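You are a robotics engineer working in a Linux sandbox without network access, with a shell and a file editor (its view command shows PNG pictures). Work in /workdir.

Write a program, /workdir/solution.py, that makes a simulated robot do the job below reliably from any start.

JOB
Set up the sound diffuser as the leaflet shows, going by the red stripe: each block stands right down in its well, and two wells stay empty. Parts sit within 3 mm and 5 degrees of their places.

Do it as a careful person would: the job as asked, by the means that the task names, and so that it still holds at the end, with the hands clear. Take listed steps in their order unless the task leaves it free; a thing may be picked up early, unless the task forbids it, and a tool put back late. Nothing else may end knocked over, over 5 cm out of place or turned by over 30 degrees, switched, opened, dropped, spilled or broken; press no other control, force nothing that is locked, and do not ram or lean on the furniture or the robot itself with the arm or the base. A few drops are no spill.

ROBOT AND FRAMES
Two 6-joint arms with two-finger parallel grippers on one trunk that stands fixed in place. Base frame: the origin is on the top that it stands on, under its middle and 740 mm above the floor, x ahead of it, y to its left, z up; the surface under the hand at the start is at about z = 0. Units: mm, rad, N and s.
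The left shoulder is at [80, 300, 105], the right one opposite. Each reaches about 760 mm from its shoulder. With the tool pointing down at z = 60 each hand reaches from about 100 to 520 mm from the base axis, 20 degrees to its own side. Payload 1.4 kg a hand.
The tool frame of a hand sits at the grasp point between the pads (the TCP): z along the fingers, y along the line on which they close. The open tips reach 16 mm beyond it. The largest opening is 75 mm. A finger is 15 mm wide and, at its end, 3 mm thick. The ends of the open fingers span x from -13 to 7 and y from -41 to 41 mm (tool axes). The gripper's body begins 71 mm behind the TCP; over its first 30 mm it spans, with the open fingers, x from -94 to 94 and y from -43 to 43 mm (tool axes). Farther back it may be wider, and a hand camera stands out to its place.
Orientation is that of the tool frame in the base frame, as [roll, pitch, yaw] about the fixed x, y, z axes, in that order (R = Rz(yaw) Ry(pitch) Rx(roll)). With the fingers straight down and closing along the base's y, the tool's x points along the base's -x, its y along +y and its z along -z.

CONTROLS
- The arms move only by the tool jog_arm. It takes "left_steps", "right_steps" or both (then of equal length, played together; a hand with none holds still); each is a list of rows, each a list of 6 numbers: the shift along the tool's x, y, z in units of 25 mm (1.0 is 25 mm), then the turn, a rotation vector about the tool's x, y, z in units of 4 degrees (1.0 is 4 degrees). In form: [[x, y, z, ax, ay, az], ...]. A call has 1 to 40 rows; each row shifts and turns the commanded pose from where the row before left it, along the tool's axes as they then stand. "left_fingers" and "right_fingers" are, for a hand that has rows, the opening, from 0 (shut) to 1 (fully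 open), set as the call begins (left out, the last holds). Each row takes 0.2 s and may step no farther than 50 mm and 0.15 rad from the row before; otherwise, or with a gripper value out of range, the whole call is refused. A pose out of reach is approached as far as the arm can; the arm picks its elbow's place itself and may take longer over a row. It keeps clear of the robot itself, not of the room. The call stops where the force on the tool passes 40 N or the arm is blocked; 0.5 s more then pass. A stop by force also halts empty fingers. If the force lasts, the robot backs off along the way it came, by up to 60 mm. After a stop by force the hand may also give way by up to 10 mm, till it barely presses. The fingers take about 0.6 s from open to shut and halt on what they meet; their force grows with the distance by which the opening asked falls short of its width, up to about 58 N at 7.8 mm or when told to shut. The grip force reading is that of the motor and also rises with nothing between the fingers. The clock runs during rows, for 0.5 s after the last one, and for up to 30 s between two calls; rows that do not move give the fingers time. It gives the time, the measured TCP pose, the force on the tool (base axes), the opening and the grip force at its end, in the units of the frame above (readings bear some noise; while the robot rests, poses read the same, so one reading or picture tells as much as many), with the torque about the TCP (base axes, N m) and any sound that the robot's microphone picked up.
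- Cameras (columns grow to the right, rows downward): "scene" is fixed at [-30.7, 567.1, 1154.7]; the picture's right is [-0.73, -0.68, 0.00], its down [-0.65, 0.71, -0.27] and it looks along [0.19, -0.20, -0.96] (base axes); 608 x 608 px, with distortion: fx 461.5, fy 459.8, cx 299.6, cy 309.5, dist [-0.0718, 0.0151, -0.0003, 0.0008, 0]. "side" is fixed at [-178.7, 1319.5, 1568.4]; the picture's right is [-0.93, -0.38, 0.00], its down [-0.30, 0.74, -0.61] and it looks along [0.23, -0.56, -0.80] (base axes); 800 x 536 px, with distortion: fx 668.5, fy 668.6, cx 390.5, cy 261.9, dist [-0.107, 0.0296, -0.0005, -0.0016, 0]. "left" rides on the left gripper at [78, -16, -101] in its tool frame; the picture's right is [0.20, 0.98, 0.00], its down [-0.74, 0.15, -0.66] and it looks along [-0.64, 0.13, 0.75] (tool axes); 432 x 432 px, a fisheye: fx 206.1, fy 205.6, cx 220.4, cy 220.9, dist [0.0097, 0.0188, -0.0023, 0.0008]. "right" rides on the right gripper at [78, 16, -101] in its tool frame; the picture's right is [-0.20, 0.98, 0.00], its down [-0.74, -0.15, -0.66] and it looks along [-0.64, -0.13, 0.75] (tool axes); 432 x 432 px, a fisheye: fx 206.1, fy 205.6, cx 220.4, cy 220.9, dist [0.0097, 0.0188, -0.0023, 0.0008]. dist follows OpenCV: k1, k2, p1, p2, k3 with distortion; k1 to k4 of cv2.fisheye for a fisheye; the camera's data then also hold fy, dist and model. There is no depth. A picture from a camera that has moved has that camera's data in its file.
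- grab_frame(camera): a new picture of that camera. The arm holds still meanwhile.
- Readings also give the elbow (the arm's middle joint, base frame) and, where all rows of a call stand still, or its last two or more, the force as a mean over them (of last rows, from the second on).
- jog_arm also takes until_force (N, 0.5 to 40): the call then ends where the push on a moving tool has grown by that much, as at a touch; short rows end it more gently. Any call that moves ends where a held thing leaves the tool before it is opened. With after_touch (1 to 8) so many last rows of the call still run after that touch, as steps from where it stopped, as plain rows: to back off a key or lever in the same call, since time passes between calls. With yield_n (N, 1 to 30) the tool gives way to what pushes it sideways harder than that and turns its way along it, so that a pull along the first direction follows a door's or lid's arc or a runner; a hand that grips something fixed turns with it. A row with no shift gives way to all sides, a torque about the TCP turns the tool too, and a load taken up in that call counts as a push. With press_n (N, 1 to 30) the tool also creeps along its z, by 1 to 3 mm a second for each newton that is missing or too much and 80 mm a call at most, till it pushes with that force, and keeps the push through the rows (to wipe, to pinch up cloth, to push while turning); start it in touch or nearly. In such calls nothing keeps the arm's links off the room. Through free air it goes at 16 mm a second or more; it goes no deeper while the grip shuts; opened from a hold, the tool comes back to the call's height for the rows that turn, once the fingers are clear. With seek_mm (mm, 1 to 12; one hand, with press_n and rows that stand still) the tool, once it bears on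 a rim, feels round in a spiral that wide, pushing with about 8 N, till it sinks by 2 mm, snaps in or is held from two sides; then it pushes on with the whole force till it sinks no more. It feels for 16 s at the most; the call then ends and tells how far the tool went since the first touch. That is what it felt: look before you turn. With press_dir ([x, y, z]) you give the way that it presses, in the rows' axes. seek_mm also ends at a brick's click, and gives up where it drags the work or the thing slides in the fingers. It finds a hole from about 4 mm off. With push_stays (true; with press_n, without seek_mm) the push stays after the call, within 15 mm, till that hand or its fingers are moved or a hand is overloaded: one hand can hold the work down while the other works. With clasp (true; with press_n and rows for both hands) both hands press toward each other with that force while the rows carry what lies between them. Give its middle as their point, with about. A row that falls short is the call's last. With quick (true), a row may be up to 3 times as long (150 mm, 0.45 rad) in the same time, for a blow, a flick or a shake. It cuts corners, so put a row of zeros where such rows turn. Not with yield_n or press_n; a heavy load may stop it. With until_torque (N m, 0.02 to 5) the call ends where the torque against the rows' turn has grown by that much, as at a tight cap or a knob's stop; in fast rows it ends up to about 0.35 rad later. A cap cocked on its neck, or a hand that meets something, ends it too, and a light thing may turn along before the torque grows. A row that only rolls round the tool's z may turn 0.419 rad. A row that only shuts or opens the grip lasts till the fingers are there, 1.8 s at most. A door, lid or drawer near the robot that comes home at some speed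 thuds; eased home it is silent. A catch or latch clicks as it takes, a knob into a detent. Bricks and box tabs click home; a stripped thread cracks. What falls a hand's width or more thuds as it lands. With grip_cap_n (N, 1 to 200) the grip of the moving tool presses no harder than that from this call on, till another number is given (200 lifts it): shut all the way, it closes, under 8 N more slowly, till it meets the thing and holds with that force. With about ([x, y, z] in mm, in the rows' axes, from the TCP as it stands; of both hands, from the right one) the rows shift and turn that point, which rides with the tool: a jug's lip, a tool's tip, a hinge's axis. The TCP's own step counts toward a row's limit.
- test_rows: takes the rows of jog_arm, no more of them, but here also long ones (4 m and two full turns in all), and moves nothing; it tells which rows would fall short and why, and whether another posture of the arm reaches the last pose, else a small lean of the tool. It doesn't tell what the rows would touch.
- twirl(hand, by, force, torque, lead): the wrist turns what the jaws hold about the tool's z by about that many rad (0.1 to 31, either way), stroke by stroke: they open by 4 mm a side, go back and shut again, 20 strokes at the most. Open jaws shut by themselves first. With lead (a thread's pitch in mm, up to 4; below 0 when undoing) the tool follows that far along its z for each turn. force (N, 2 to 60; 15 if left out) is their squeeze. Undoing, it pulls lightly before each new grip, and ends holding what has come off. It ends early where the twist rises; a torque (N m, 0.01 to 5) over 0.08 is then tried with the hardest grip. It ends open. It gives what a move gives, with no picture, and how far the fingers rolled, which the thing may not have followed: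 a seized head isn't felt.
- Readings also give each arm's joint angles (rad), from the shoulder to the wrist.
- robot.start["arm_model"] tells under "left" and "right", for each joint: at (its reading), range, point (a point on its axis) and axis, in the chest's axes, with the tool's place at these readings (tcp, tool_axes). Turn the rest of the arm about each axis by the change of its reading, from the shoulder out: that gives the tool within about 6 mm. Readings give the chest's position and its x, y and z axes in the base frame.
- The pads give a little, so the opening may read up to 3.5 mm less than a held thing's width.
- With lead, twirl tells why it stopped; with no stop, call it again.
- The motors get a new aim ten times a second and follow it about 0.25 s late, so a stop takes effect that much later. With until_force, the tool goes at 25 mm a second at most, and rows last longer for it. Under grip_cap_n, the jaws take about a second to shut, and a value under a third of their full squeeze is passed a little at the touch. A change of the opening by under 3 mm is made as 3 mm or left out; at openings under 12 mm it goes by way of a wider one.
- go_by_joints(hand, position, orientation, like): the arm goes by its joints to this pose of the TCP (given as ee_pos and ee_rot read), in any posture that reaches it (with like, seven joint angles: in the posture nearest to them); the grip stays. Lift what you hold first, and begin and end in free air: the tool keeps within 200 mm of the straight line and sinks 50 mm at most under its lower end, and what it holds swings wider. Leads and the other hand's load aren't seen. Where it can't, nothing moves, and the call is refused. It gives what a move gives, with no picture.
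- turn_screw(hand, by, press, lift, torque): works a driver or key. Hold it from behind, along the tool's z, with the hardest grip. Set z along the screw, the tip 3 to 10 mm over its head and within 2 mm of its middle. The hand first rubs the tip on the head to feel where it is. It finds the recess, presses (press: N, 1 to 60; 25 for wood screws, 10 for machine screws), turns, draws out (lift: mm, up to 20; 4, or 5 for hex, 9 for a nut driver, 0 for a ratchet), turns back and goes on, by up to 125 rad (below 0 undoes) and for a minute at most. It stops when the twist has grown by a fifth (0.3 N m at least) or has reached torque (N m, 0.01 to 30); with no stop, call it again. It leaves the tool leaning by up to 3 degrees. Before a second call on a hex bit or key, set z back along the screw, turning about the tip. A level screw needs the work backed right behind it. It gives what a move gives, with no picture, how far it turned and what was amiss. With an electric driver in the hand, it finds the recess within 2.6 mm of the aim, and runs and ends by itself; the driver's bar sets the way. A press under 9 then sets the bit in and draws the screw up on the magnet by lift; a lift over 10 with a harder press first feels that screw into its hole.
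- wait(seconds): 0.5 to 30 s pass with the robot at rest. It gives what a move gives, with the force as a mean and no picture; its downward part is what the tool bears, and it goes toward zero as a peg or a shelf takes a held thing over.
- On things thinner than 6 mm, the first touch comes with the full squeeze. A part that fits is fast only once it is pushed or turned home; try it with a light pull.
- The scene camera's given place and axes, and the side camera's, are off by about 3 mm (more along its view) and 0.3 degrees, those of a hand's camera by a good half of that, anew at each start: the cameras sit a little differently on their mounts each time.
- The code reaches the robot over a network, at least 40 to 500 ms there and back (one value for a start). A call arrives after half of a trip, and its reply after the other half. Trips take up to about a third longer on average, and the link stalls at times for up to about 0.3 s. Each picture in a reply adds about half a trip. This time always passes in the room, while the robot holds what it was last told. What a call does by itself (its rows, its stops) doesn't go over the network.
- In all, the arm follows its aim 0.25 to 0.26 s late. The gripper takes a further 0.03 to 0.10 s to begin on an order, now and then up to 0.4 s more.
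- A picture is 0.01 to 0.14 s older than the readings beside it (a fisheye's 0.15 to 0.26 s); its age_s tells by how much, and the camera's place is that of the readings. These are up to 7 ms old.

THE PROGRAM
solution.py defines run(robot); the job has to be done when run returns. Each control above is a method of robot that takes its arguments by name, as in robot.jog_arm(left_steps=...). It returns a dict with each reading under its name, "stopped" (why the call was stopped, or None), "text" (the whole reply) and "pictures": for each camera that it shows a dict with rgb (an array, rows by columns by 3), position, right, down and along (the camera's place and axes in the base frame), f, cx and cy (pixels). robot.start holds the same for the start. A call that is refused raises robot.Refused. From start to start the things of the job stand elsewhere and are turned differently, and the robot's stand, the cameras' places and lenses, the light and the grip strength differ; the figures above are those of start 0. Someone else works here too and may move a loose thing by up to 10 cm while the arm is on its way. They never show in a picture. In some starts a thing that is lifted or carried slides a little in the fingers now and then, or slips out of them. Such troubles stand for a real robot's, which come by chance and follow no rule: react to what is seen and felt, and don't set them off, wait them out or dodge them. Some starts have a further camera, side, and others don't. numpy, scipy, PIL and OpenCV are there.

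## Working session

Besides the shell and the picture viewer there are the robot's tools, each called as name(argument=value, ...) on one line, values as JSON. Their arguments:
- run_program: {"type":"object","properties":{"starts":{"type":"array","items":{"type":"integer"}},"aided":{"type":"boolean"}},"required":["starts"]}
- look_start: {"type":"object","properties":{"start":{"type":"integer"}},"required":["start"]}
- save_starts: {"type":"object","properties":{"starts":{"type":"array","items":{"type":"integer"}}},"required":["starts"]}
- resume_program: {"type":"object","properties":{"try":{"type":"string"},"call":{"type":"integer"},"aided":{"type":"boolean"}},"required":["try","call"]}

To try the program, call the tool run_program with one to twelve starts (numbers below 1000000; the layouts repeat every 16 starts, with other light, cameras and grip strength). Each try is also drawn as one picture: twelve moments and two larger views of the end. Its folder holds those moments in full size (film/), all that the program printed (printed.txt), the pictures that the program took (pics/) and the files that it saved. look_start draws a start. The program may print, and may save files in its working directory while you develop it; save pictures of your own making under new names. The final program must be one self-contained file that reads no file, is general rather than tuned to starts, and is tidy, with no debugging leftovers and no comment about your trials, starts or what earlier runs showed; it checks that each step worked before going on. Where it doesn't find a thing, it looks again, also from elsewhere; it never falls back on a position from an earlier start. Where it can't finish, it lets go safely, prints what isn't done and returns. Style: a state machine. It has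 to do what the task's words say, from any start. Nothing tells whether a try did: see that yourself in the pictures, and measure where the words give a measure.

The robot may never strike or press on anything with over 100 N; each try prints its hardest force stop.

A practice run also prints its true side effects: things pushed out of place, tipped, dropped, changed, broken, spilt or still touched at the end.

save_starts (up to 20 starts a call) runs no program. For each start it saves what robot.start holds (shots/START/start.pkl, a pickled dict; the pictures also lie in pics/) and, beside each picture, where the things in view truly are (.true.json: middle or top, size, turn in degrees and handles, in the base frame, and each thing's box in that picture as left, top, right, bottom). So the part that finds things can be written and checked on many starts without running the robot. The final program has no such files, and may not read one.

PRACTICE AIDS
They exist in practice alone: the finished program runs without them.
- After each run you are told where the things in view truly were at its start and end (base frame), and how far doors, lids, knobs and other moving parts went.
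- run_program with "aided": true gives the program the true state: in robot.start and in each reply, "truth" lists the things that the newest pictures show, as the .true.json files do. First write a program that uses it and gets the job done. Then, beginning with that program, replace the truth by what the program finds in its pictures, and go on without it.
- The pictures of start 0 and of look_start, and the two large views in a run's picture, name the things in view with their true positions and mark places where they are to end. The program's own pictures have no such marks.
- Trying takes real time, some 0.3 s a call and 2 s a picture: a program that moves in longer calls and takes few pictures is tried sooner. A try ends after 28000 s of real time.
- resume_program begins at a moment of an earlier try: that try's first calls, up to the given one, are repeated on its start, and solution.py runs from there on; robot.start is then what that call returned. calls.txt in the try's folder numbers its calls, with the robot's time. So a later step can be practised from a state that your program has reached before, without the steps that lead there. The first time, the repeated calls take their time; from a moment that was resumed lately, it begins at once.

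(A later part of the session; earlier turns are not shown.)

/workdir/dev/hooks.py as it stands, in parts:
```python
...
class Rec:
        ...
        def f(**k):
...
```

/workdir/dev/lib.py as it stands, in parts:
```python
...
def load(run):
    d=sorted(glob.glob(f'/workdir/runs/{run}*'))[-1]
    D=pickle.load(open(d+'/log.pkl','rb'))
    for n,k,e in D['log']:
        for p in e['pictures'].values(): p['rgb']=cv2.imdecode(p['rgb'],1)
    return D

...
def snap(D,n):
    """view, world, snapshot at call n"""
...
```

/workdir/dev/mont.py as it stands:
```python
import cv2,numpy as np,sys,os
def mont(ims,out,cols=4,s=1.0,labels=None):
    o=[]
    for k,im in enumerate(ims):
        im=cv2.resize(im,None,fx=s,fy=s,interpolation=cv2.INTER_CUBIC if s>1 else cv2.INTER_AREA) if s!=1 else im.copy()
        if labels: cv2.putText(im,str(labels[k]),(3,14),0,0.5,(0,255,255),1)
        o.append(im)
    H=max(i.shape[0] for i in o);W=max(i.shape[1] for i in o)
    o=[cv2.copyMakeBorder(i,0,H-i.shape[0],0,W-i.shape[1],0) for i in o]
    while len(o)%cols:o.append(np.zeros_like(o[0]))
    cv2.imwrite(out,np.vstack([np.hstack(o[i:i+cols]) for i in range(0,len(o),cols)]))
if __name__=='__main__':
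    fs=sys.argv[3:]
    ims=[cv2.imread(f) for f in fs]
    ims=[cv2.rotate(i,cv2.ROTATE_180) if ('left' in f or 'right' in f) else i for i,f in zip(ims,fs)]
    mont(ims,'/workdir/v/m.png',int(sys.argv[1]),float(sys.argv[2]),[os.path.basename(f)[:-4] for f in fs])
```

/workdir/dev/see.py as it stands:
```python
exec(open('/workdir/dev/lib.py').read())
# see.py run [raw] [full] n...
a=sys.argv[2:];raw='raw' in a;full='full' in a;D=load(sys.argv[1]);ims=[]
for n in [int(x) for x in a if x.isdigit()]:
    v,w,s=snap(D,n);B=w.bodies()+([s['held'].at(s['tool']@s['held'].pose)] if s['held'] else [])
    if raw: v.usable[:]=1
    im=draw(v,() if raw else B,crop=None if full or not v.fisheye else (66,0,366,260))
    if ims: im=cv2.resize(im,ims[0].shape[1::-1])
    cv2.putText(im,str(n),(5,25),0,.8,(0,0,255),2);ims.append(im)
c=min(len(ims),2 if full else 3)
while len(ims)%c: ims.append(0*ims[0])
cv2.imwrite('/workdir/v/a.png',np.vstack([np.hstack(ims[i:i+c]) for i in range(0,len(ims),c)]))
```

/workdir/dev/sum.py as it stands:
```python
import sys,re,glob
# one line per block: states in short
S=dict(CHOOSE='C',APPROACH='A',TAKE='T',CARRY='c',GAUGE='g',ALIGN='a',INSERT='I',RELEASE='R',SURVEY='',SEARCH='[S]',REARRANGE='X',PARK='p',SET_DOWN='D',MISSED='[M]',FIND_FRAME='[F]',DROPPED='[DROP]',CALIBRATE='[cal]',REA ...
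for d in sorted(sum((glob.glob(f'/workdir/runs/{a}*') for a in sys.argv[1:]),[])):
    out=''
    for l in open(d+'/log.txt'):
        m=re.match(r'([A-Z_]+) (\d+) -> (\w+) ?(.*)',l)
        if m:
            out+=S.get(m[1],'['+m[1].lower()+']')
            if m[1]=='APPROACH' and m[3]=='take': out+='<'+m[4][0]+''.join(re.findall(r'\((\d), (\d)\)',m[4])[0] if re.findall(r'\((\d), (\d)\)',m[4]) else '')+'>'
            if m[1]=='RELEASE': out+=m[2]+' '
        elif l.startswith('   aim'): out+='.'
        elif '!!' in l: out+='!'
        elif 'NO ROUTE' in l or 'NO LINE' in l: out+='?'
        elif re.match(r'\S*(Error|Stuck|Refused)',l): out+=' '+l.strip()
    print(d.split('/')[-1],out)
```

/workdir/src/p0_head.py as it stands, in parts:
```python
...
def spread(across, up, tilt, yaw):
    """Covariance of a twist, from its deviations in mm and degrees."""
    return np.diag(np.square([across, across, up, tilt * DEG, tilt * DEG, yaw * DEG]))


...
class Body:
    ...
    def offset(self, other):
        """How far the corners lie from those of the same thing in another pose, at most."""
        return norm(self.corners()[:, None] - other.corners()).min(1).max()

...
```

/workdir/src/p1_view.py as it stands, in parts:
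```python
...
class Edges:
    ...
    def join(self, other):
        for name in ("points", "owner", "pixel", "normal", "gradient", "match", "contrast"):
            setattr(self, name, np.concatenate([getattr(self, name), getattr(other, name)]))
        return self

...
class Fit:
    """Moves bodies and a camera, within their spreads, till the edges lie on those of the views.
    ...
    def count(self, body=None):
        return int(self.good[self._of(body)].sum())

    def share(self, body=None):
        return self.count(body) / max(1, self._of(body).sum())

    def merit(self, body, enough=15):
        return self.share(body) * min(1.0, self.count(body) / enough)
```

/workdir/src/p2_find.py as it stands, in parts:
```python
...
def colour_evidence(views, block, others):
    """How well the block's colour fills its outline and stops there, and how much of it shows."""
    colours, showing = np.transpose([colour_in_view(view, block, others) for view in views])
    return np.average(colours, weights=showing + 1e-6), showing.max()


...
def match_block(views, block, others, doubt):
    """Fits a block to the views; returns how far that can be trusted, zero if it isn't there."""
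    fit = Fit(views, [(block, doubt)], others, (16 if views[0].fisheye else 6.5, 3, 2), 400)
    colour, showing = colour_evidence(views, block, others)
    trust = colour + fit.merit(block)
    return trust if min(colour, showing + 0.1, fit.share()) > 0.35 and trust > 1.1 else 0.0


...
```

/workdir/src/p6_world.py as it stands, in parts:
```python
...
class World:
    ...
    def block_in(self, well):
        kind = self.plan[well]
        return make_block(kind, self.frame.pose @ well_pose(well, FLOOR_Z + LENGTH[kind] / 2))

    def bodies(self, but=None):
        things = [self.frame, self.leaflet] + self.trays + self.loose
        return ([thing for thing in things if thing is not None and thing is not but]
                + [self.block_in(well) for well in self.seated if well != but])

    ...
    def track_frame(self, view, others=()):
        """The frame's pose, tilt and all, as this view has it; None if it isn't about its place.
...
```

run_program(starts=[23,24,25,26,28,29], aided=true)

```text
start 23: the program ran to its end; ended at 1309 s after 422 calls; force stops 0; side effects: df block17 is still touched; picture: runs/022_start23/film.png
truly, at the start (base frame, mm): diffuser frame middle [260.0, 260.0, 20.0], turned -90.0 degrees; short block middle [181.0, 499.0, 28.0], turned -95.0 degrees; short block middle [181.0, 88.0, 28.0], turned -88.0 degrees; short block middle [181.0, 566.0, 28.0], turned -92.0 degrees; short block middle [181.0, -180.0, 28.0], turned -85.0 degrees; short block middle [181.0, -113.0, 28.0], turned -89.0 degrees; medium block middle [181.0, 432.0, 40.0], turned -93.0 degrees; medium block middle [181.0, 633.0, 40.0], turned -86.0 degrees; medium block middle [181.0, 700.0, 40.0], turned -90.0 degrees; medium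 block middle [181.0, 21.0, 40.0], turned -94.0 degrees; long block middle [181.0, -46.0, 53.0], turned -87.0 degrees; long block middle [251.0, 466.0, 53.0], turned -91.0 degrees; long block middle [251.0, -146.0, 53.0], turned -95.0 degrees; long block middle [251.0, -79.0, 53.0], turned -88.0 degrees; extra long block middle [251.0, 600.0, 65.0], turned -92.0 degrees; extra long block middle [251.0, 667.0, 65.0], turned -85.0 degrees
truly, at the end (base frame, mm): diffuser frame middle [254.0, 261.0, 20.0], turned -93.0 degrees; short block middle [195.0, 305.0, 48.0], turned 88.0 degrees; short block middle [232.0, 221.0, 48.0], turned 87.0 degrees; short block middle [271.0, 178.0, 48.0], turned 87.0 degrees; short block middle [317.0, 299.0, 48.0], turned -3.0 degrees; short block middle [278.0, 342.0, 48.0], turned -3.0 degrees; medium block middle [314.0, 217.0, 60.0], turned 177.0 degrees; medium block middle [189.0, 181.0, 60.0], turned -3.0 degrees; medium block middle [238.0, 343.0, 60.0], turned 87.0 degrees; medium block middle [233.0, 262.0, 60.0], turned -3.0 degrees; long block middle [320.0, 340.0, 73.0], turned 88.0 degrees; long block middle [273.0, 219.0, 73.0], turned 177.0 degrees; long block middle [312.0, 176.0, 73.0], turned -93.0 degrees; long block middle [236.0, 303.0, 73.0], turned -93.0 degrees; extra long block middle [197.0, 346.0, 85.0], turned 177.0 degrees; extra long block middle [277.0, 301.0, 85.0], turned 178.0 degrees
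Done: all 18 blocks stand in their wells.
END t 1309.1 calls 421 real 1915 cpu 107

start 24: the program ran to its end; ended at 1080 s after 367 calls; force stops 0; side effects: none; picture: runs/022_start24/film.png
truly, at the start (base frame, mm): diffuser frame middle [256.0, 261.0, 20.0], turned -89.0 degrees; short block middle [181.0, 499.0, 28.0], turned -95.0 degrees; short block middle [181.0, 88.0, 28.0], turned -88.0 degrees; short block middle [181.0, 566.0, 28.0], turned -92.0 degrees; short block middle [181.0, -180.0, 28.0], turned -85.0 degrees; short block middle [181.0, -113.0, 28.0], turned -89.0 degrees; medium block middle [181.0, 432.0, 40.0], turned -93.0 degrees; medium block middle [181.0, 633.0, 40.0], turned -86.0 degrees; medium block middle [181.0, 700.0, 40.0], turned -90.0 degrees; medium block middle [181.0, 21.0, 40.0], turned -94.0 degrees; long block middle [181.0, -46.0, 53.0], turned -87.0 degrees; long block middle [251.0, 466.0, 53.0], turned -91.0 degrees; long block middle [251.0, -146.0, 53.0], turned -95.0 degrees; long block middle [251.0, -79.0, 53.0], turned -88.0 degrees; extra long block middle [251.0, 600.0, 65.0], turned -92.0 degrees; extra long block middle [251.0, 667.0, 65.0], turned -85.0 degrees
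truly, at the end (base frame, mm): diffuser frame middle [257.0, 269.0, 20.0], turned -90.0 degrees; short block middle [236.0, 228.0, 48.0], turned 90.0 degrees; short block middle [196.0, 311.0, 48.0], turned 0.0 degrees; short block middle [277.0, 187.0, 48.0], turned 91.0 degrees; short block middle [319.0, 309.0, 48.0], turned 0.0 degrees; short block middle [278.0, 351.0, 48.0], turned 0.0 degrees; medium block middle [237.0, 351.0, 60.0], turned -90.0 degrees; medium block middle [319.0, 227.0, 60.0], turned 90.0 degrees; medium block middle [196.0, 188.0, 60.0], turned 90.0 degrees; medium block middle [237.0, 269.0, 60.0], turned -180.0 degrees; long block middle [237.0, 310.0, 73.0], turned 90.0 degrees; long block middle [278.0, 228.0, 73.0], turned 180.0 degrees; long block middle [319.0, 350.0, 73.0], turned 0.0 degrees; long block middle [319.0, 186.0, 73.0], turned -90.0 degrees; extra long block middle [196.0, 228.0, 85.0], turned 179.0 degrees; extra long block middle [196.0, 351.0, 85.0], turned -180.0 degrees
Done: all 18 blocks stand in their wells.
END t 1079.5 calls 366 real 1370 cpu 96

start 25: the program ran to its end; ended at 2308 s after 769 calls; force stops 0; side effects: none; picture: runs/022_start25/film.png
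truly, at the start (base frame, mm): diffuser frame middle [260.0, 260.0, 20.0], turned -90.0 degrees; short block middle [181.0, 499.0, 28.0], turned -95.0 degrees; short block middle [181.0, 88.0, 28.0], turned -88.0 degrees; short block middle [181.0, 566.0, 28.0], turned -92.0 degrees; short block middle [181.0, -180.0, 28.0], turned -85.0 degrees; short block middle [181.0, -113.0, 28.0], turned -89.0 degrees; medium block middle [181.0, 432.0, 40.0], turned -93.0 degrees; medium block middle [181.0, 633.0, 40.0], turned -86.0 degrees; medium block middle [181.0, 700.0, 40.0], turned -90.0 degrees; medium block middle [181.0, 21.0, 40.0], turned -94.0 degrees; long block middle [181.0, -46.0, 53.0], turned -87.0 degrees; long block middle [251.0, 466.0, 53.0], turned -91.0 degrees; long block middle [251.0, -146.0, 53.0], turned -95.0 degrees; long block middle [251.0, -79.0, 53.0], turned -88.0 degrees; extra long block middle [251.0, 600.0, 65.0], turned -92.0 degrees; extra long block middle [251.0, 667.0, 65.0], turned -85.0 degrees
truly, at the end (base frame, mm): diffuser frame middle [221.0, 259.0, 20.0], turned -84.0 degrees; short block middle [250.0, 180.0, 48.0], turned 96.0 degrees; short block middle [155.0, 293.0, 48.0], turned 96.0 degrees; short block middle [233.0, 342.0, 48.0], turned 96.0 degrees; short block middle [205.0, 217.0, 48.0], turned 6.0 degrees; short block middle [278.0, 306.0, 48.0], turned 6.0 degrees; medium block middle [192.0, 338.0, 60.0], turned -174.0 degrees; medium block middle [169.0, 171.0, 60.0], turned 96.0 degrees; medium block middle [286.0, 225.0, 60.0], turned 96.0 degrees; medium block middle [201.0, 257.0, 60.0], turned -174.0 degrees; long block middle [291.0, 184.0, 73.0], turned -174.0 degrees; long block middle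 [246.0, 221.0, 73.0], turned -174.0 degrees; long block middle [274.0, 347.0, 73.0], turned 6.0 degrees; long block middle [196.0, 298.0, 73.0], turned -83.0 degrees; extra long block middle [209.0, 175.0, 85.0], turned -175.0 degrees; extra long block middle [237.0, 302.0, 85.0], turned -173.0 degrees
Stopped: could not set the next brown block
Not done: the brown block in row 1 from the stripe, well 1 from the left.
END t 2307.8 calls 769 real 3241 cpu 414

start 26: the program ran to its end; ended at 1171 s after 382 calls; force stops 0; side effects: none; picture: runs/022_start26/film.png
truly, at the start (base frame, mm): diffuser frame middle [260.0, 260.0, 20.0], turned -90.0 degrees; short block middle [181.0, 499.0, 28.0], turned -95.0 degrees; short block middle [181.0, 88.0, 28.0], turned -88.0 degrees; short block middle [181.0, 566.0, 28.0], turned -92.0 degrees; short block middle [181.0, -180.0, 28.0], turned -85.0 degrees; short block middle [181.0, -113.0, 28.0], turned -89.0 degrees; medium block middle [181.0, 432.0, 40.0], turned -93.0 degrees; medium block middle [181.0, 633.0, 40.0], turned -86.0 degrees; medium block middle [181.0, 700.0, 40.0], turned -90.0 degrees; medium block middle [181.0, 21.0, 40.0], turned -94.0 degrees; long block middle [181.0, -46.0, 53.0], turned -87.0 degrees; long block middle [251.0, 466.0, 53.0], turned -91.0 degrees; long block middle [251.0, -146.0, 53.0], turned -95.0 degrees; long block middle [251.0, -79.0, 53.0], turned -88.0 degrees; extra long block middle [251.0, 600.0, 65.0], turned -92.0 degrees; extra long block middle [251.0, 667.0, 65.0], turned -85.0 degrees
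truly, at the end (base frame, mm): diffuser frame middle [254.0, 255.0, 20.0], turned -88.0 degrees; short block middle [191.0, 294.0, 48.0], turned 92.0 degrees; short block middle [272.0, 338.0, 48.0], turned -178.0 degrees; short block middle [235.0, 214.0, 48.0], turned 92.0 degrees; short block middle [314.0, 298.0, 48.0], turned 2.0 degrees; short block middle [277.0, 175.0, 48.0], turned 2.0 degrees; medium block middle [231.0, 337.0, 60.0], turned -178.0 degrees; medium block middle [317.0, 216.0, 60.0], turned 92.0 degrees; medium block middle [195.0, 171.0, 60.0], turned -178.0 degrees; medium block middle [234.0, 255.0, 60.0], turned -178.0 degrees; long block middle [313.0, 339.0, 73.0], turned -88.0 degrees; long block middle [233.0, 296.0, 73.0], turned 92.0 degrees; long block middle [318.0, 176.0, 73.0], turned -89.0 degrees; long block middle [276.0, 215.0, 73.0], turned 1.0 degrees; extra long block middle [191.0, 335.0, 85.0], turned -178.0 degrees; extra long block middle [273.0, 297.0, 85.0], turned -178.0 degrees
Done: all 18 blocks stand in their wells.
END t 1170.5 calls 382 real 1513 cpu 99

start 28: the program ran to its end; ended at 1514 s after 454 calls; force stops 0; side effects: none; picture: runs/022_start28/film.png
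truly, at the start (base frame, mm): diffuser frame middle [260.0, 260.0, 20.0], turned -90.0 degrees; short block middle [173.0, 499.0, 28.0], turned -93.0 degrees; short block middle [181.0, 88.0, 28.0], turned -88.0 degrees; short block middle [171.0, 566.0, 28.0], turned -90.0 degrees; short block middle [181.0, -180.0, 28.0], turned -85.0 degrees; short block middle [181.0, -113.0, 28.0], turned -89.0 degrees; medium block middle [175.0, 432.0, 40.0], turned -91.0 degrees; medium block middle [168.0, 633.0, 40.0], turned -84.0 degrees; medium block middle [166.0, 700.0, 40.0], turned -88.0 degrees; medium block middle [181.0, 21.0, 40.0], turned -94.0 degrees; long block middle [181.0, -46.0, 53.0], turned -87.0 degrees; long block middle [244.0, 468.0, 53.0], turned -89.0 degrees; long block middle [251.0, -146.0, 53.0], turned -95.0 degrees; long block middle [251.0, -79.0, 53.0], turned -88.0 degrees; extra long block middle [239.0, 602.0, 65.0], turned -90.0 degrees; extra long block middle [237.0, 668.0, 65.0], turned -83.0 degrees
truly, at the end (base frame, mm): diffuser frame middle [269.0, 257.0, 20.0], turned -87.0 degrees; short block middle [294.0, 176.0, 48.0], turned 93.0 degrees; short block middle [285.0, 340.0, 48.0], turned 93.0 degrees; short block middle [206.0, 295.0, 48.0], turned -177.0 degrees; short block middle [251.0, 215.0, 48.0], turned 3.0 degrees; short block middle [328.0, 301.0, 48.0], turned 3.0 degrees; medium block middle [333.0, 220.0, 60.0], turned -177.0 degrees; medium block middle [245.0, 338.0, 60.0], turned 93.0 degrees; medium block middle [213.0, 172.0, 60.0], turned 93.0 degrees; medium block middle [249.0, 257.0, 60.0], turned 3.0 degrees; long block middle [326.0, 343.0, 73.0], turned 93.0 degrees; long block middle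 [292.0, 217.0, 73.0], turned -177.0 degrees; long block middle [247.0, 297.0, 73.0], turned -87.0 degrees; long block middle [335.0, 179.0, 73.0], turned -87.0 degrees; extra long block middle [331.0, 261.0, 85.0], turned -177.0 degrees; extra long block middle [203.0, 336.0, 85.0], turned -177.0 degrees
Done: all 18 blocks stand in their wells.
END t 1514.3 calls 454 real 1906 cpu 135

start 29: the program ran to its end; ended at 1516 s after 484 calls; force stops 0; side effects: none; picture: runs/022_start29/film.png
truly, at the start (base frame, mm): diffuser frame middle [260.0, 260.0, 20.0], turned -90.0 degrees; short block middle [181.0, 499.0, 28.0], turned -95.0 degrees; short block middle [181.0, 88.0, 28.0], turned -88.0 degrees; short block middle [181.0, 566.0, 28.0], turned -92.0 degrees; short block middle [181.0, -180.0, 28.0], turned -85.0 degrees; short block middle [181.0, -113.0, 28.0], turned -89.0 degrees; medium block middle [181.0, 432.0, 40.0], turned -93.0 degrees; medium block middle [181.0, 633.0, 40.0], turned -86.0 degrees; medium block middle [181.0, 700.0, 40.0], turned -90.0 degrees; medium block middle [181.0, 21.0, 40.0], turned -94.0 degrees; long block middle [181.0, -46.0, 53.0], turned -87.0 degrees; long block middle [251.0, 466.0, 53.0], turned -91.0 degrees; long block middle [251.0, -146.0, 53.0], turned -95.0 degrees; long block middle [251.0, -79.0, 53.0], turned -88.0 degrees; extra long block middle [251.0, 600.0, 65.0], turned -92.0 degrees; extra long block middle [251.0, 667.0, 65.0], turned -85.0 degrees
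truly, at the end (base frame, mm): diffuser frame middle [272.0, 254.0, 20.0], turned -86.0 degrees; short block middle [329.0, 299.0, 48.0], turned 94.0 degrees; short block middle [299.0, 174.0, 48.0], turned 94.0 degrees; short block middle [255.0, 211.0, 48.0], turned 94.0 degrees; short block middle [208.0, 290.0, 48.0], turned 94.0 degrees; short block middle [286.0, 337.0, 48.0], turned 4.0 degrees; medium block middle [251.0, 253.0, 60.0], turned 94.0 degrees; medium block middle [217.0, 168.0, 60.0], turned 4.0 degrees; medium block middle [245.0, 334.0, 60.0], turned 94.0 degrees; medium block middle [336.0, 217.0, 60.0], turned -86.0 degrees; long block middle [249.0, 293.0, 73.0], turned 4.0 degrees; long block middle [296.0, 214.0, 73.0], turned -176.0 degrees; long block middle [327.0, 340.0, 73.0], turned 4.0 degrees; long block middle [339.0, 177.0, 73.0], turned -86.0 degrees; extra long block middle [257.0, 170.0, 85.0], turned -176.0 degrees; extra long block middle [204.0, 331.0, 85.0], turned -175.0 degrees
Done: all 18 blocks stand in their wells.
END t 1515.9 calls 484 real 1923 cpu 139
```

```bash
cd /workdir && python3 dev/sum.py 022; tail -12 runs/022_start23/log.txt | cut -c1-200
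```

```text
022_start23 [F][cal][read]CA<w01>Tc.g..aIR64 CA<w13>Tc.g.aIR80 CA<w20>Tc.g....aI!CA<w24>Tc.g.aIR118 CA<w31>Tc.g.aIR134 CA<o10>Tc.g.aIR151 CA<o04>Tc.g..aIR171 CA<o33>Tc.g..aIR190 CA<o12>Tc.g..aIR210 CA<t30>Tc.g.aIR226 [S]CA<t34>Tc.g.aIR255 CA<t23>Tc.g..aIR275 CA<t11>Tc.g...aIc.g.aIR300 CA<b32>Tc.g...aIR322 CA<b03>Tc.g..aICA<b00>Tc.g..ac.g..aIc.g....aIR379 CA<b21>Tc.g..aIR398 CA<b14>Tc.g.aIR414 C[inspect][fin]
022_start24 [F][cal][read]CA<w13>Tc.g..aIR63 CA<w01>Tc.g.aICA<w20>Tc.g[F]c.g.aIR97 CA<w24>Tc.g.aIR114 CA<w31>Tc.g.aIR131 CA<o10>Tc.g.aIR146 CA<o04>Tc.g.aIR164 CA<o33>Tc.g..aI!CA<o12>Tc.g[F]c.g.aIR201 CA<t30>Tc.g.aIR218 CA<t23>Tc.g..aIR235 CA<t34>Tc.g.aIR251 CA<t11>Tc.g...aIR271 CA<b32>Tc.g.aIR287 CA<b03>Tc.g..aIR305 CA<b00>Tc.g..aIR323 CA<b21>Tc.g.aIR340 CA<b14>Tc.g..aIR359 C[inspect][fin]
022_start25 [F][cal][read]CA<w24>Tc.g.aICA[M][S]CA<w20>Tc..gc.g..aIR102 CA<w01>Tc.g...aIR122 CA<w13>Tc.g.aIR138 CA<w31>Tc.g.aIR154 CA<o10>Tc.g.aIR170 CA<o04>Tc.g..aIR189 CA<o33>Tc.g..aIR208 CA<o12>Tc.g.aIR223 CA<t30>Tc.g.aIR240 CA<t23>Tc.g...aICA<t34>Tc.g[F]c.g.aIR281 CA<t11>Tc.g.aIR297 CA<b32>Tc.g.aIR314 CA<b14>Tc.g....aIR337 CA<b21>Tc.g..aIR356 CA<b03>T?c[F]?c[F]?c[F]?c[F]?c[F]?c[F]?c[F]cpgD[S]CA<b03>T?c[F]?c[F]?c[F]?c[F]?c[F]?c[F]?c[F]cpgD[S]CA<b03>T?c[F]?c[F]?c[F]?c[F]?c[F]?c[F]?c[F]cpgD[S]CA<b03>TcpgDCA<b03>T?c[F]c.g..aIR496 CA<b00>T?c[F]cpgDCA<b00>T?c[F]?c[F]?c[F]?c[F]?c[F]?c[F]?c[F]cpgD[S]CXA<b>TcpgDCXA<b>TcpgDCXA<b>TcpgDCXA<b>TcpgDCXA<b>TcpgDCXA<b>TcpgDCXA<b>TcpgDCXA<b>TcpgDCXA<b>TcpgDCXA<b>TcpgDCXA<b>TcpgDCXA<b>TcpgDCXA<b>TcpgDCXA<b>TcpgDCXA<b>TcpgDCXA<b>TcpgDCXA<b>TcpgDCXA<b>TcpgD Stuck: could not set the next brown block[give_up][fin]
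022_start26 [F][cal][read]CA<w01>Tc.g..aIR63 CA<w13>Tc.g..aIR81 CA<w31>Tc.g.aIR97 CA<w24>Tc.g.aICA<w20>Tc.g[F]c.g..aIR135 CA<o10>Tc.g.aIR150 CA<o04>Tc..gc.g..aIR173 CA<o33>Tc.g..aIR191 CA<o12>Tc.g.aIR206 CA<t30>Tc..gc.g.aIR225 CA<t23>Tc.g.aIR240 CA<t34>Tc.g...aIR260 CA<t11>Tc.g..aICA<b32>Tc.g[F]c.g.aIR299 CA<b03>Tc.g..aIR316 CA<b21>Tc.g.aIR333 CA<b00>Tc.g...aIR354 CA<b14>Tc.g...aIR375 C[inspect][fin]
022_start28 [F][cal][read]CA<w24>Tc.g.aIR61 CA<w20>Tc.g.aIR77 CA<w31>Tc.g.aIR94 CA<w01>Tc.g.aIR110 CA<w13>Tc.g.aIR126 CA<o33>Tc.g.aIR141 CA<o04>Tc.g..aICA<o10>T!c[DROP][S]CA<o10>Tc.g[F]c.g.aIR203 CA<o12>Tc.g.aIR221 CA<t34>Tc.g.aIR236 CA<t30>Tc.g.aIR252 CA<t23>Tc.g...aIR272 CA<t11>Tc.g...aIR291 CA<b32>Tc.g..aIR310 CA<b03>Tc.g..aICA<b00>Tc.g..ac..gc.g...aIc.g.aIR367 CA<b21>Tc.g.aIR384 CA<b14>Tc.g...aIR404 C[inspect][S]CA<b03>Tc..gc.g...aIR447 C[inspect][fin]
022_start29 [F][cal][read]CA<w13>Tc.g.aIR62 CA<w24>Tc.g..aIR82 CA<w20>Tc.g.aIR97 CA<w31>Tc.g..aIR116 CA<w01>Tc.g.aIR131 CA<o10>T!c[DROP][S]CA<o10>Tc.g..aIR171 CA<o04>Tc.g..aICA<o12>Tc.g[F]c.g..aIR215 CA<o33>Tc.g.aIR230 CA<t30>Tc.g...aIR251 CA<t34>Tc.g..aIR268 CA<t23>Tc.g.aIR285 CA<t11>Tc.g....aIc.g...aIR318 CA<b32>Tc.g...aICA<b03>Tc.g.aIR354 CA<b00>Tc.g.aIR370 CA<b21>Tc.g..aIR390 CA<b14>T!c[DROP][S]CA<b14>Tc.g....aIR435 C[inspect][S]CA<b32>Tc.g....aIR477 C[inspect][fin]
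   fingers 46.0 46.5 0.0 [0.77, -1.05, 1.52]
   move 413 t 1275.4 [230.1 174.7 164.9] err [-0.5 -0.3  0.  -0.1 -0.1  0.3] F [-0.8, 0.3, -1.6] w 46.5 
   seats 414 1 18
RELEASE 414 -> choose 
CHOOSE 414 -> inspect 
   move 415 t 1281.9 [299.6 359.6 195.8] err [ 1.1  0.5  0.8  0.  -0.2 -0. ] F [0.7, 1.1, -0.1] w 46.5 
   move 417 t 1287.3 [255.4 255.7 195.1] err [ 0.6 -0.5  0.1 -0.1 -0.1  0. ] F [-1.3, 0.3, -1.4] w 46.5 
   move 419 t 1292.5 [251.3 143.8 195. ] err [ 1.1 -0.7  0.   0.  -0.4 -0.1] F [-0.5, 0.9, -0.3] w 46.5 
   seats 420 3 18
INSPECT 420 -> finish 
   move 421 t 1309.1 [104.3 546.4 198.5] err [ 0.8  0.2 -1.5 -0.2 -0.2 -0.3] F [0.1, -0.8, -0.8] w 46.5 
FINISH 421 -> None 
```

View /workdir/runs/022_start23/film.png

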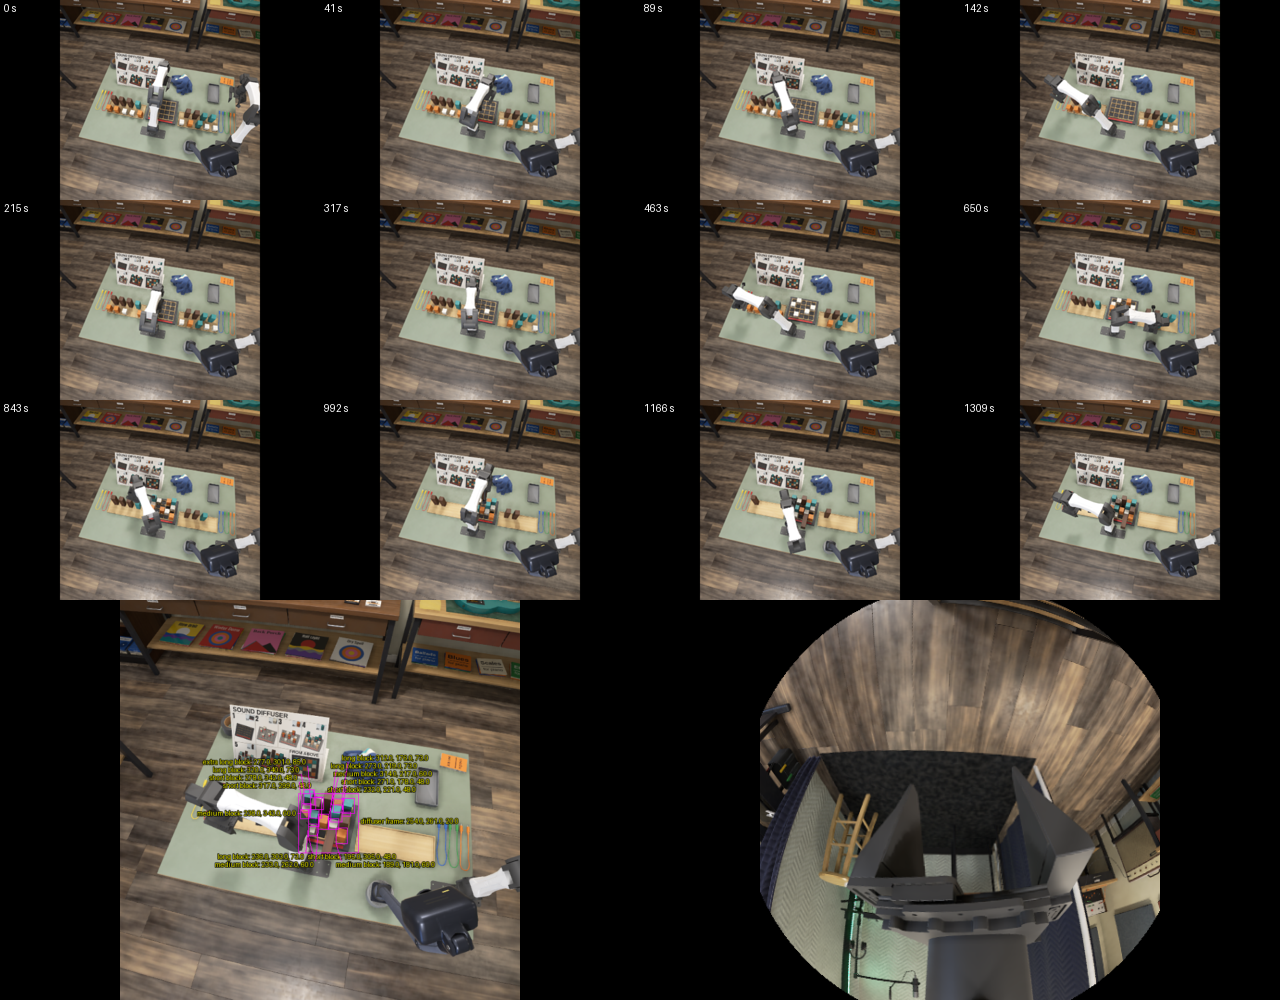

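```bash
cd /workdir && python3 dev/see.py 022_start23 416 418 420 && cat > dev/t40.py <<'E'
exec(open('/workdir/dev/lib.py').read())
# evidence for every seated block in the inspection views
for r in sys.argv[1:]:
    D=load(r);ns=[s['n'] for s in D['snaps'] if 'inspect' in s['by']]
    for g in range(0,len(ns),3):
        views=[]
        for n in ns[g:g+3]:
            v,w,s=snap(D,n)
            if views: w=W
            W=w
            if w.track_frame(v) is not None: views.append(v)
        out=[]
        for well in w.seated:
            block,others=w.block_in(well),w.bodies(but=well)
            c,sh=colour_evidence(views,block,others)
            b=w.block_in(well);f=Fit(views,[(b,spread(.5,.3,.3,1))],others,(16,3,2),400)
            el=match_block(views,block,others,spread(2,6,4,3))
            out.append((c+f.merit(b),f"{w.plan[well][0]}{well[0]}{well[1]} c{c:.2f} s{sh:.2f} e{f.share():.2f}/{f.count()} el{el:.2f}/{block.offset(w.block_in(well)):.0f}"))
        print(r,len(views),' | '.join(x for _,x in sorted(out)[:4]),flush=True)
E
(python3 dev/t40.py 022_start23 022_start24 022_start26 020_start20 020_start21 > /tmp/a.txt & python3 dev/t40.py 022_start28 022_start29 020_start22 021_start27 > /tmp/b.txt; wait); cat /tmp/a.txt /tmp/b.txt
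```

```text
022_start23 3 b03 c0.21 s1.00 e0.12/18 el0.00/12 | w31 c0.36 s0.16 e0.33/5 el0.00/1 | o33 c0.42 s0.21 e0.50/9 el0.00/2 | w24 c0.43 s0.45 e0.54/14 el0.00/2
022_start24 3 w31 c0.34 s0.15 e0.62/8 el0.00/5 | w01 c0.44 s0.99 e0.32/20 el0.00/2 | w13 c0.27 s0.47 e0.55/18 el0.00/1 | o33 c0.45 s0.24 e0.46/12 el0.00/3
022_start26 3 w24 c0.29 s0.31 e0.36/9 el0.00/6 | w01 c0.50 s1.00 e0.36/27 el0.00/1 | w13 c0.31 s0.38 e0.57/16 el0.00/2 | o10 c0.64 s0.99 e0.45/27 el1.14/4
020_start20 3 w31 c0.37 s0.16 e0.25/3 el0.00/7 | w01 c0.40 s1.00 e0.37/23 el0.00/2 | w20 c0.44 s0.93 e0.40/14 el0.00/4 | w13 c0.29 s0.50 e0.55/16 el0.00/2
020_start21 3 w31 c0.44 s0.17 e0.40/6 el0.00/5 | o33 c0.31 s0.21 e0.50/10 el0.00/1 | w01 c0.45 s1.00 e0.24/16 el0.00/4 | w13 c0.34 s0.42 e0.41/13 el0.00/3
022_start28 3 b03 c0.46 s1.00 e0.14/23 el1.47/19 | w31 c0.43 s0.18 e0.41/7 el0.00/4 | w01 c0.39 s1.00 e0.35/26 el0.00/1 | w13 c0.30 s0.50 e0.59/17 el0.00/3
022_start28 3 w13 c0.26 s0.52 e0.37/11 el0.00/4 | w31 c0.44 s0.19 e0.29/5 el0.00/4 | w01 c0.39 s1.00 e0.36/21 el0.00/2 | w24 c0.38 s0.40 e0.48/14 el1.18/7
022_start29 3 w13 c0.11 s0.46 e0.09/2 el0.00/4 | b32 c-0.05 s0.97 e0.39/14 el0.00/9 | t23 c0.24 s0.83 e0.11/9 el0.00/10 | w24 c0.30 s0.34 e0.25/7 el0.00/2
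022_start29 3 w31 c0.53 s0.20 e0.36/5 el0.00/6 | w13 c0.31 s0.46 e0.48/14 el0.00/3 | w24 c0.44 s0.34 e0.43/13 el0.00/5 | w01 c0.47 s1.00 e0.46/31 el0.00/2
020_start22 3 w31 c0.43 s0.16 e0.31/5 el0.00/7 | w13 c0.32 s0.49 e0.60/18 el0.00/3 | w24 c0.44 s0.41 e0.53/16 el1.17/5 | o33 c0.52 s0.27 e0.60/12 el0.00/2
021_start27 3 o33 c0.39 s0.23 e0.33/9 el0.00/3 | w31 c0.40 s0.16 e0.64/7 el0.00/3 | w13 c0.33 s0.40 e0.38/17 el0.00/3 | o10 c0.59 s0.99 e0.36/27 el0.00/4
```

View /workdir/v/a.png

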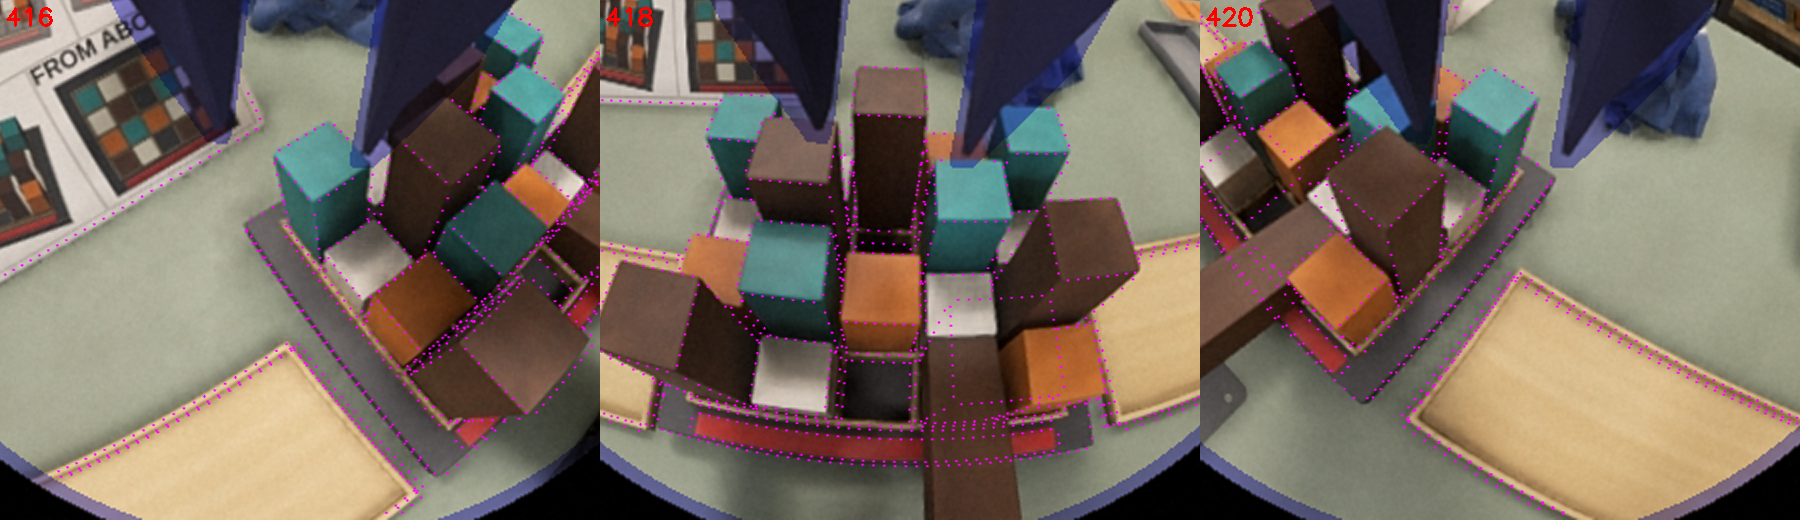

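```bash
cd /workdir && cat dev/t32.py | head -30; cat > dev/t41.py <<'E'
exec(open('/workdir/dev/lib.py').read())
for r in sys.argv[1:]:
    D=load(r);out=[]
    for n in [s['n'] for s in D['snaps'] if 'release' in s['by']]:
        v,w,s=snap(D,n);well=s['well'];w.seated.append(well)
        if w.track_frame(v) is None: out.append((-1,f'{n} notrack'));continue
        others=w.bodies(but=well);b=w.block_in(well)
        c,sh=colour_evidence([v],b,others);f=Fit([v],[(b,spread(.5,.3,.3,1))],others,(16,3,2),400)
        out.append((c+f.share(),f"{n} {w.plan[well][0]}{well[0]}{well[1]} c{c:.2f} s{sh:.2f} e{f.share():.2f}/{f.count()}"))
    print(r,len(out),' | '.join(x for _,x in sorted(out)[:4]),flush=True)
E
(timeout 550 python3 dev/t41.py 022_start23 022_start24 022_start26 020_start20 020_start21 > /tmp/a.txt & timeout 550 python3 dev/t41.py 022_start28 022_start29 020_start22 021_start27 022_start25 > /tmp/b.txt; wait); cat /tmp/a.txt /tmp/b.txt
```

```text
import pickle,glob,sys,numpy as np
for r in sorted(glob.glob('/workdir/runs/'+sys.argv[1]+'*')):
    try: D=pickle.load(open(r+'/log.pkl','rb'))
    except Exception: continue
    if not D['log'] or not isinstance(D['log'][0],tuple): continue
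    last=D['start'].get('truth');out=[];grip=False
    for n,(f,k,e) in enumerate(D['log'],1):
        if 'left_width' in e and e['left_width']<40: grip=True
        t=e.get('truth')
        if not t: continue
        if last and len(t)==len(last):
            for a,b in zip(last,t):
                if a['name']==b['name'] and np.linalg.norm(np.subtract(a['centre'],b['centre']))>6 and (a['foot_top_z'][0]<6 and b['foot_top_z'][0]<6) and (not grip or 'frame' in a['name']): out.append((n,a['name'],a['centre'],b['centre'],a['yaw'],b['yaw']))
        last=t;grip=False
    print(r[-12:],out[:4])
022_start23 16 379 notrack | 134 w31 c0.56 s0.91 e0.40/17 | 151 o10 c0.71 s0.96 e0.60/26 | 64 w01 c0.67 s0.95 e0.65/26
022_start24 16 131 w31 c0.45 s0.91 e0.39/16 | 218 t30 c0.76 s0.84 e0.48/23 | 97 w20 c0.65 s0.92 e0.67/28 | 340 b21 c0.47 s0.55 e0.87/33
022_start26 16 97 w31 c0.72 s0.90 e0.30/11 | 225 t30 c0.79 s0.84 e0.61/30 | 63 w01 c0.70 s0.94 e0.73/30 | 333 b21 c0.63 s0.51 e0.81/30
020_start20 18 285 t30 c0.78 s0.84 e0.31/14 | 115 w01 c0.57 s0.95 e0.58/21 | 208 o04 c0.73 s0.96 e0.57/24 | 150 w20 c0.66 s0.92 e0.69/27
020_start21 18 232 o10 c0.73 s0.96 e0.63/27 | 318 o12 c0.69 s0.96 e0.69/24 | 166 w31 c0.66 s0.94 e0.76/31 | 92 w01 c0.66 s0.96 e0.75/27
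022_start28 17 94 w31 c0.47 s0.92 e0.48/20 | 110 w01 c0.69 s0.95 e0.54/19 | 252 t30 c0.73 s0.91 e0.59/26 | 203 o10 c0.72 s0.96 e0.66/29
022_start29 17 131 w01 c0.46 s0.91 e0.81/30 | 477 b32 c0.56 s0.97 e0.78/45 | 390 b21 c0.62 s0.56 e0.72/29 | 251 t30 c0.78 s0.84 e0.61/31
020_start22 18 149 w31 c0.60 s0.92 e0.62/18 | 132 w01 c0.67 s0.95 e0.72/26 | 338 t11 c0.63 s0.76 e0.76/29 | 262 t30 c0.82 s0.84 e0.63/29
021_start27 16 157 w20 c0.60 s0.92 e0.64/21 | 284 t30 c0.73 s0.89 e0.62/24 | 360 t11 c0.66 s0.75 e0.76/28 | 429 b21 c0.64 s0.55 e0.78/31
022_start25 15 240 t30 c0.74 s0.83 e0.52/16 | 154 w31 c0.57 s0.94 e0.74/32 | 356 b21 c0.63 s0.51 e0.72/28 | 297 t11 c0.73 s0.72 e0.67/37
```

```bash
cd /workdir && timeout 500 python3 dev/t32.py 2>&1 | tail -30 | cut -c1-250
```

```text
Traceback (most recent call last):
  File "/workdir/dev/t32.py", line 2, in <module>
    for r in sorted(glob.glob('/workdir/runs/'+sys.argv[1]+'*')):
                                               ~~~~~~~~^^^
IndexError: list index out of range
```

```bash
cd /workdir && timeout 500 python3 dev/t32.py 0 2>&1 | grep -v '\[\]$' | cut -c1-330; ls runs | wc -l; cat dev/t33.py
```

```text
s/018_start7 [(153, 'medium block', [181.0, 700.0, 40.0], [192.0, 705.0, 45.0], -90.0, -88.0), (154, 'medium block', [192.0, 705.0, 45.0], [180.0, 698.0, 40.0], -88.0, -81.0)]
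/019_start16 [(178, 'medium block', [181.0, 633.0, 40.0], [135.0, 631.0, 27.0], -86.0, -115.0), (178, 'extra long block', [251.0, 665.0, 65.0], [194.0, 689.0, 28.0], -84.0, 0.0), (189, 'long block', [259.0, -77.0, 55.0], [251.0, -78.0, 53.0], -86.0, -86.0)]
/019_start18 [(217, 'extra long block', [239.0, 672.0, 67.0], [239.0, 666.0, 65.0], -89.0, -89.0)]
/020_start21 [(253, 'medium block', [181.0, 21.0, 40.0], [201.0, 68.0, 40.0], -94.0, -100.0)]
/021_start23 [(90, 'diffuser frame', [260.0, 260.0, 20.0], [268.0, 259.0, 20.0], -90.0, -89.0)]
/021_start24 [(63, 'short block', [181.0, 566.0, 28.0], [200.0, 523.0, 28.0], -92.0, -93.0), (91, 'diffuser frame', [256.0, 261.0, 20.0], [266.0, 264.0, 20.0], -89.0, -93.0), (195, 'diffuser frame', [266.0, 264.0, 20.0], [243.0, 263.0, 20.0], -93.0, -90.0)]
/021_start25 [(54, 'diffuser frame', [260.0, 260.0, 20.0], [271.0, 263.0, 20.0], -90.0, -95.0), (249, 'diffuser frame', [271.0, 263.0, 20.0], [232.0, 260.0, 20.0], -95.0, -89.0)]
/021_start27 [(187, 'diffuser frame', [260.0, 260.0, 20.0], [268.0, 263.0, 20.0], -90.0, -94.0)]
/021_start28 [(311, 'diffuser frame', [260.0, 260.0, 20.0], [247.0, 259.0, 20.0], -90.0, -95.0)]
/022_start23 [(337, 'diffuser frame', [260.0, 260.0, 20.0], [254.0, 261.0, 20.0], -90.0, -93.0)]
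/022_start24 [(76, 'diffuser frame', [256.0, 261.0, 20.0], [269.0, 266.0, 20.0], -89.0, -94.0), (181, 'diffuser frame', [269.0, 266.0, 20.0], [257.0, 269.0, 20.0], -94.0, -90.0)]
/022_start25 [(60, 'diffuser frame', [260.0, 260.0, 20.0], [268.0, 262.0, 20.0], -90.0, -91.0), (258, 'diffuser frame', [268.0, 262.0, 20.0], [221.0, 259.0, 20.0], -91.0, -84.0)]
/022_start26 [(110, 'diffuser frame', [260.0, 260.0, 20.0], [270.0, 257.0, 20.0], -90.0, -86.0), (277, 'diffuser frame', [270.0, 257.0, 20.0], [254.0, 255.0, 20.0], -86.0, -88.0)]
/022_start28 [(158, 'diffuser frame', [260.0, 260.0, 20.0], [275.0, 257.0, 20.0], -90.0, -84.0)]
/022_start29 [(189, 'diffuser frame', [260.0, 260.0, 20.0], [276.0, 257.0, 20.0], -90.0, -84.0)]
49
exec(open('/workdir/dev/lib.py').read())
D=load('020_start20');n=[s['n'] for s in D['snaps'] if 'approach' in s['by']][0]
v,w,s=snap(D,n);pl=Planner(s['cal']);loose=list(w.loose)
for x,y,yaw in ((260,260,0),(235,260,0),(220,260,8),(220,260,-8),(205,260,0),(180,260,0),(160,240,0),(350,250,15)):
    w.frame=make_frame(level_pose(x,y,0,yaw*DEG));w.seated=[];o=[]
    for kind in ORDER:
        w.loose=[b for b in loose if LENGTH[b.kind]>LENGTH[kind]]
        ws=w.open_wells(kind);w.seated+=ws
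        for well in ws:
            w.seated.remove(well);m=pl.rate_wells(w,[well])[0];w.seated.append(well)
            if m.max()<-12: o.append(f'{kind[0]}{well[0]}{well[1]}:{m.max():.0f}/{np.isfinite(m).sum()}')
    print(x,y,yaw,o)
```

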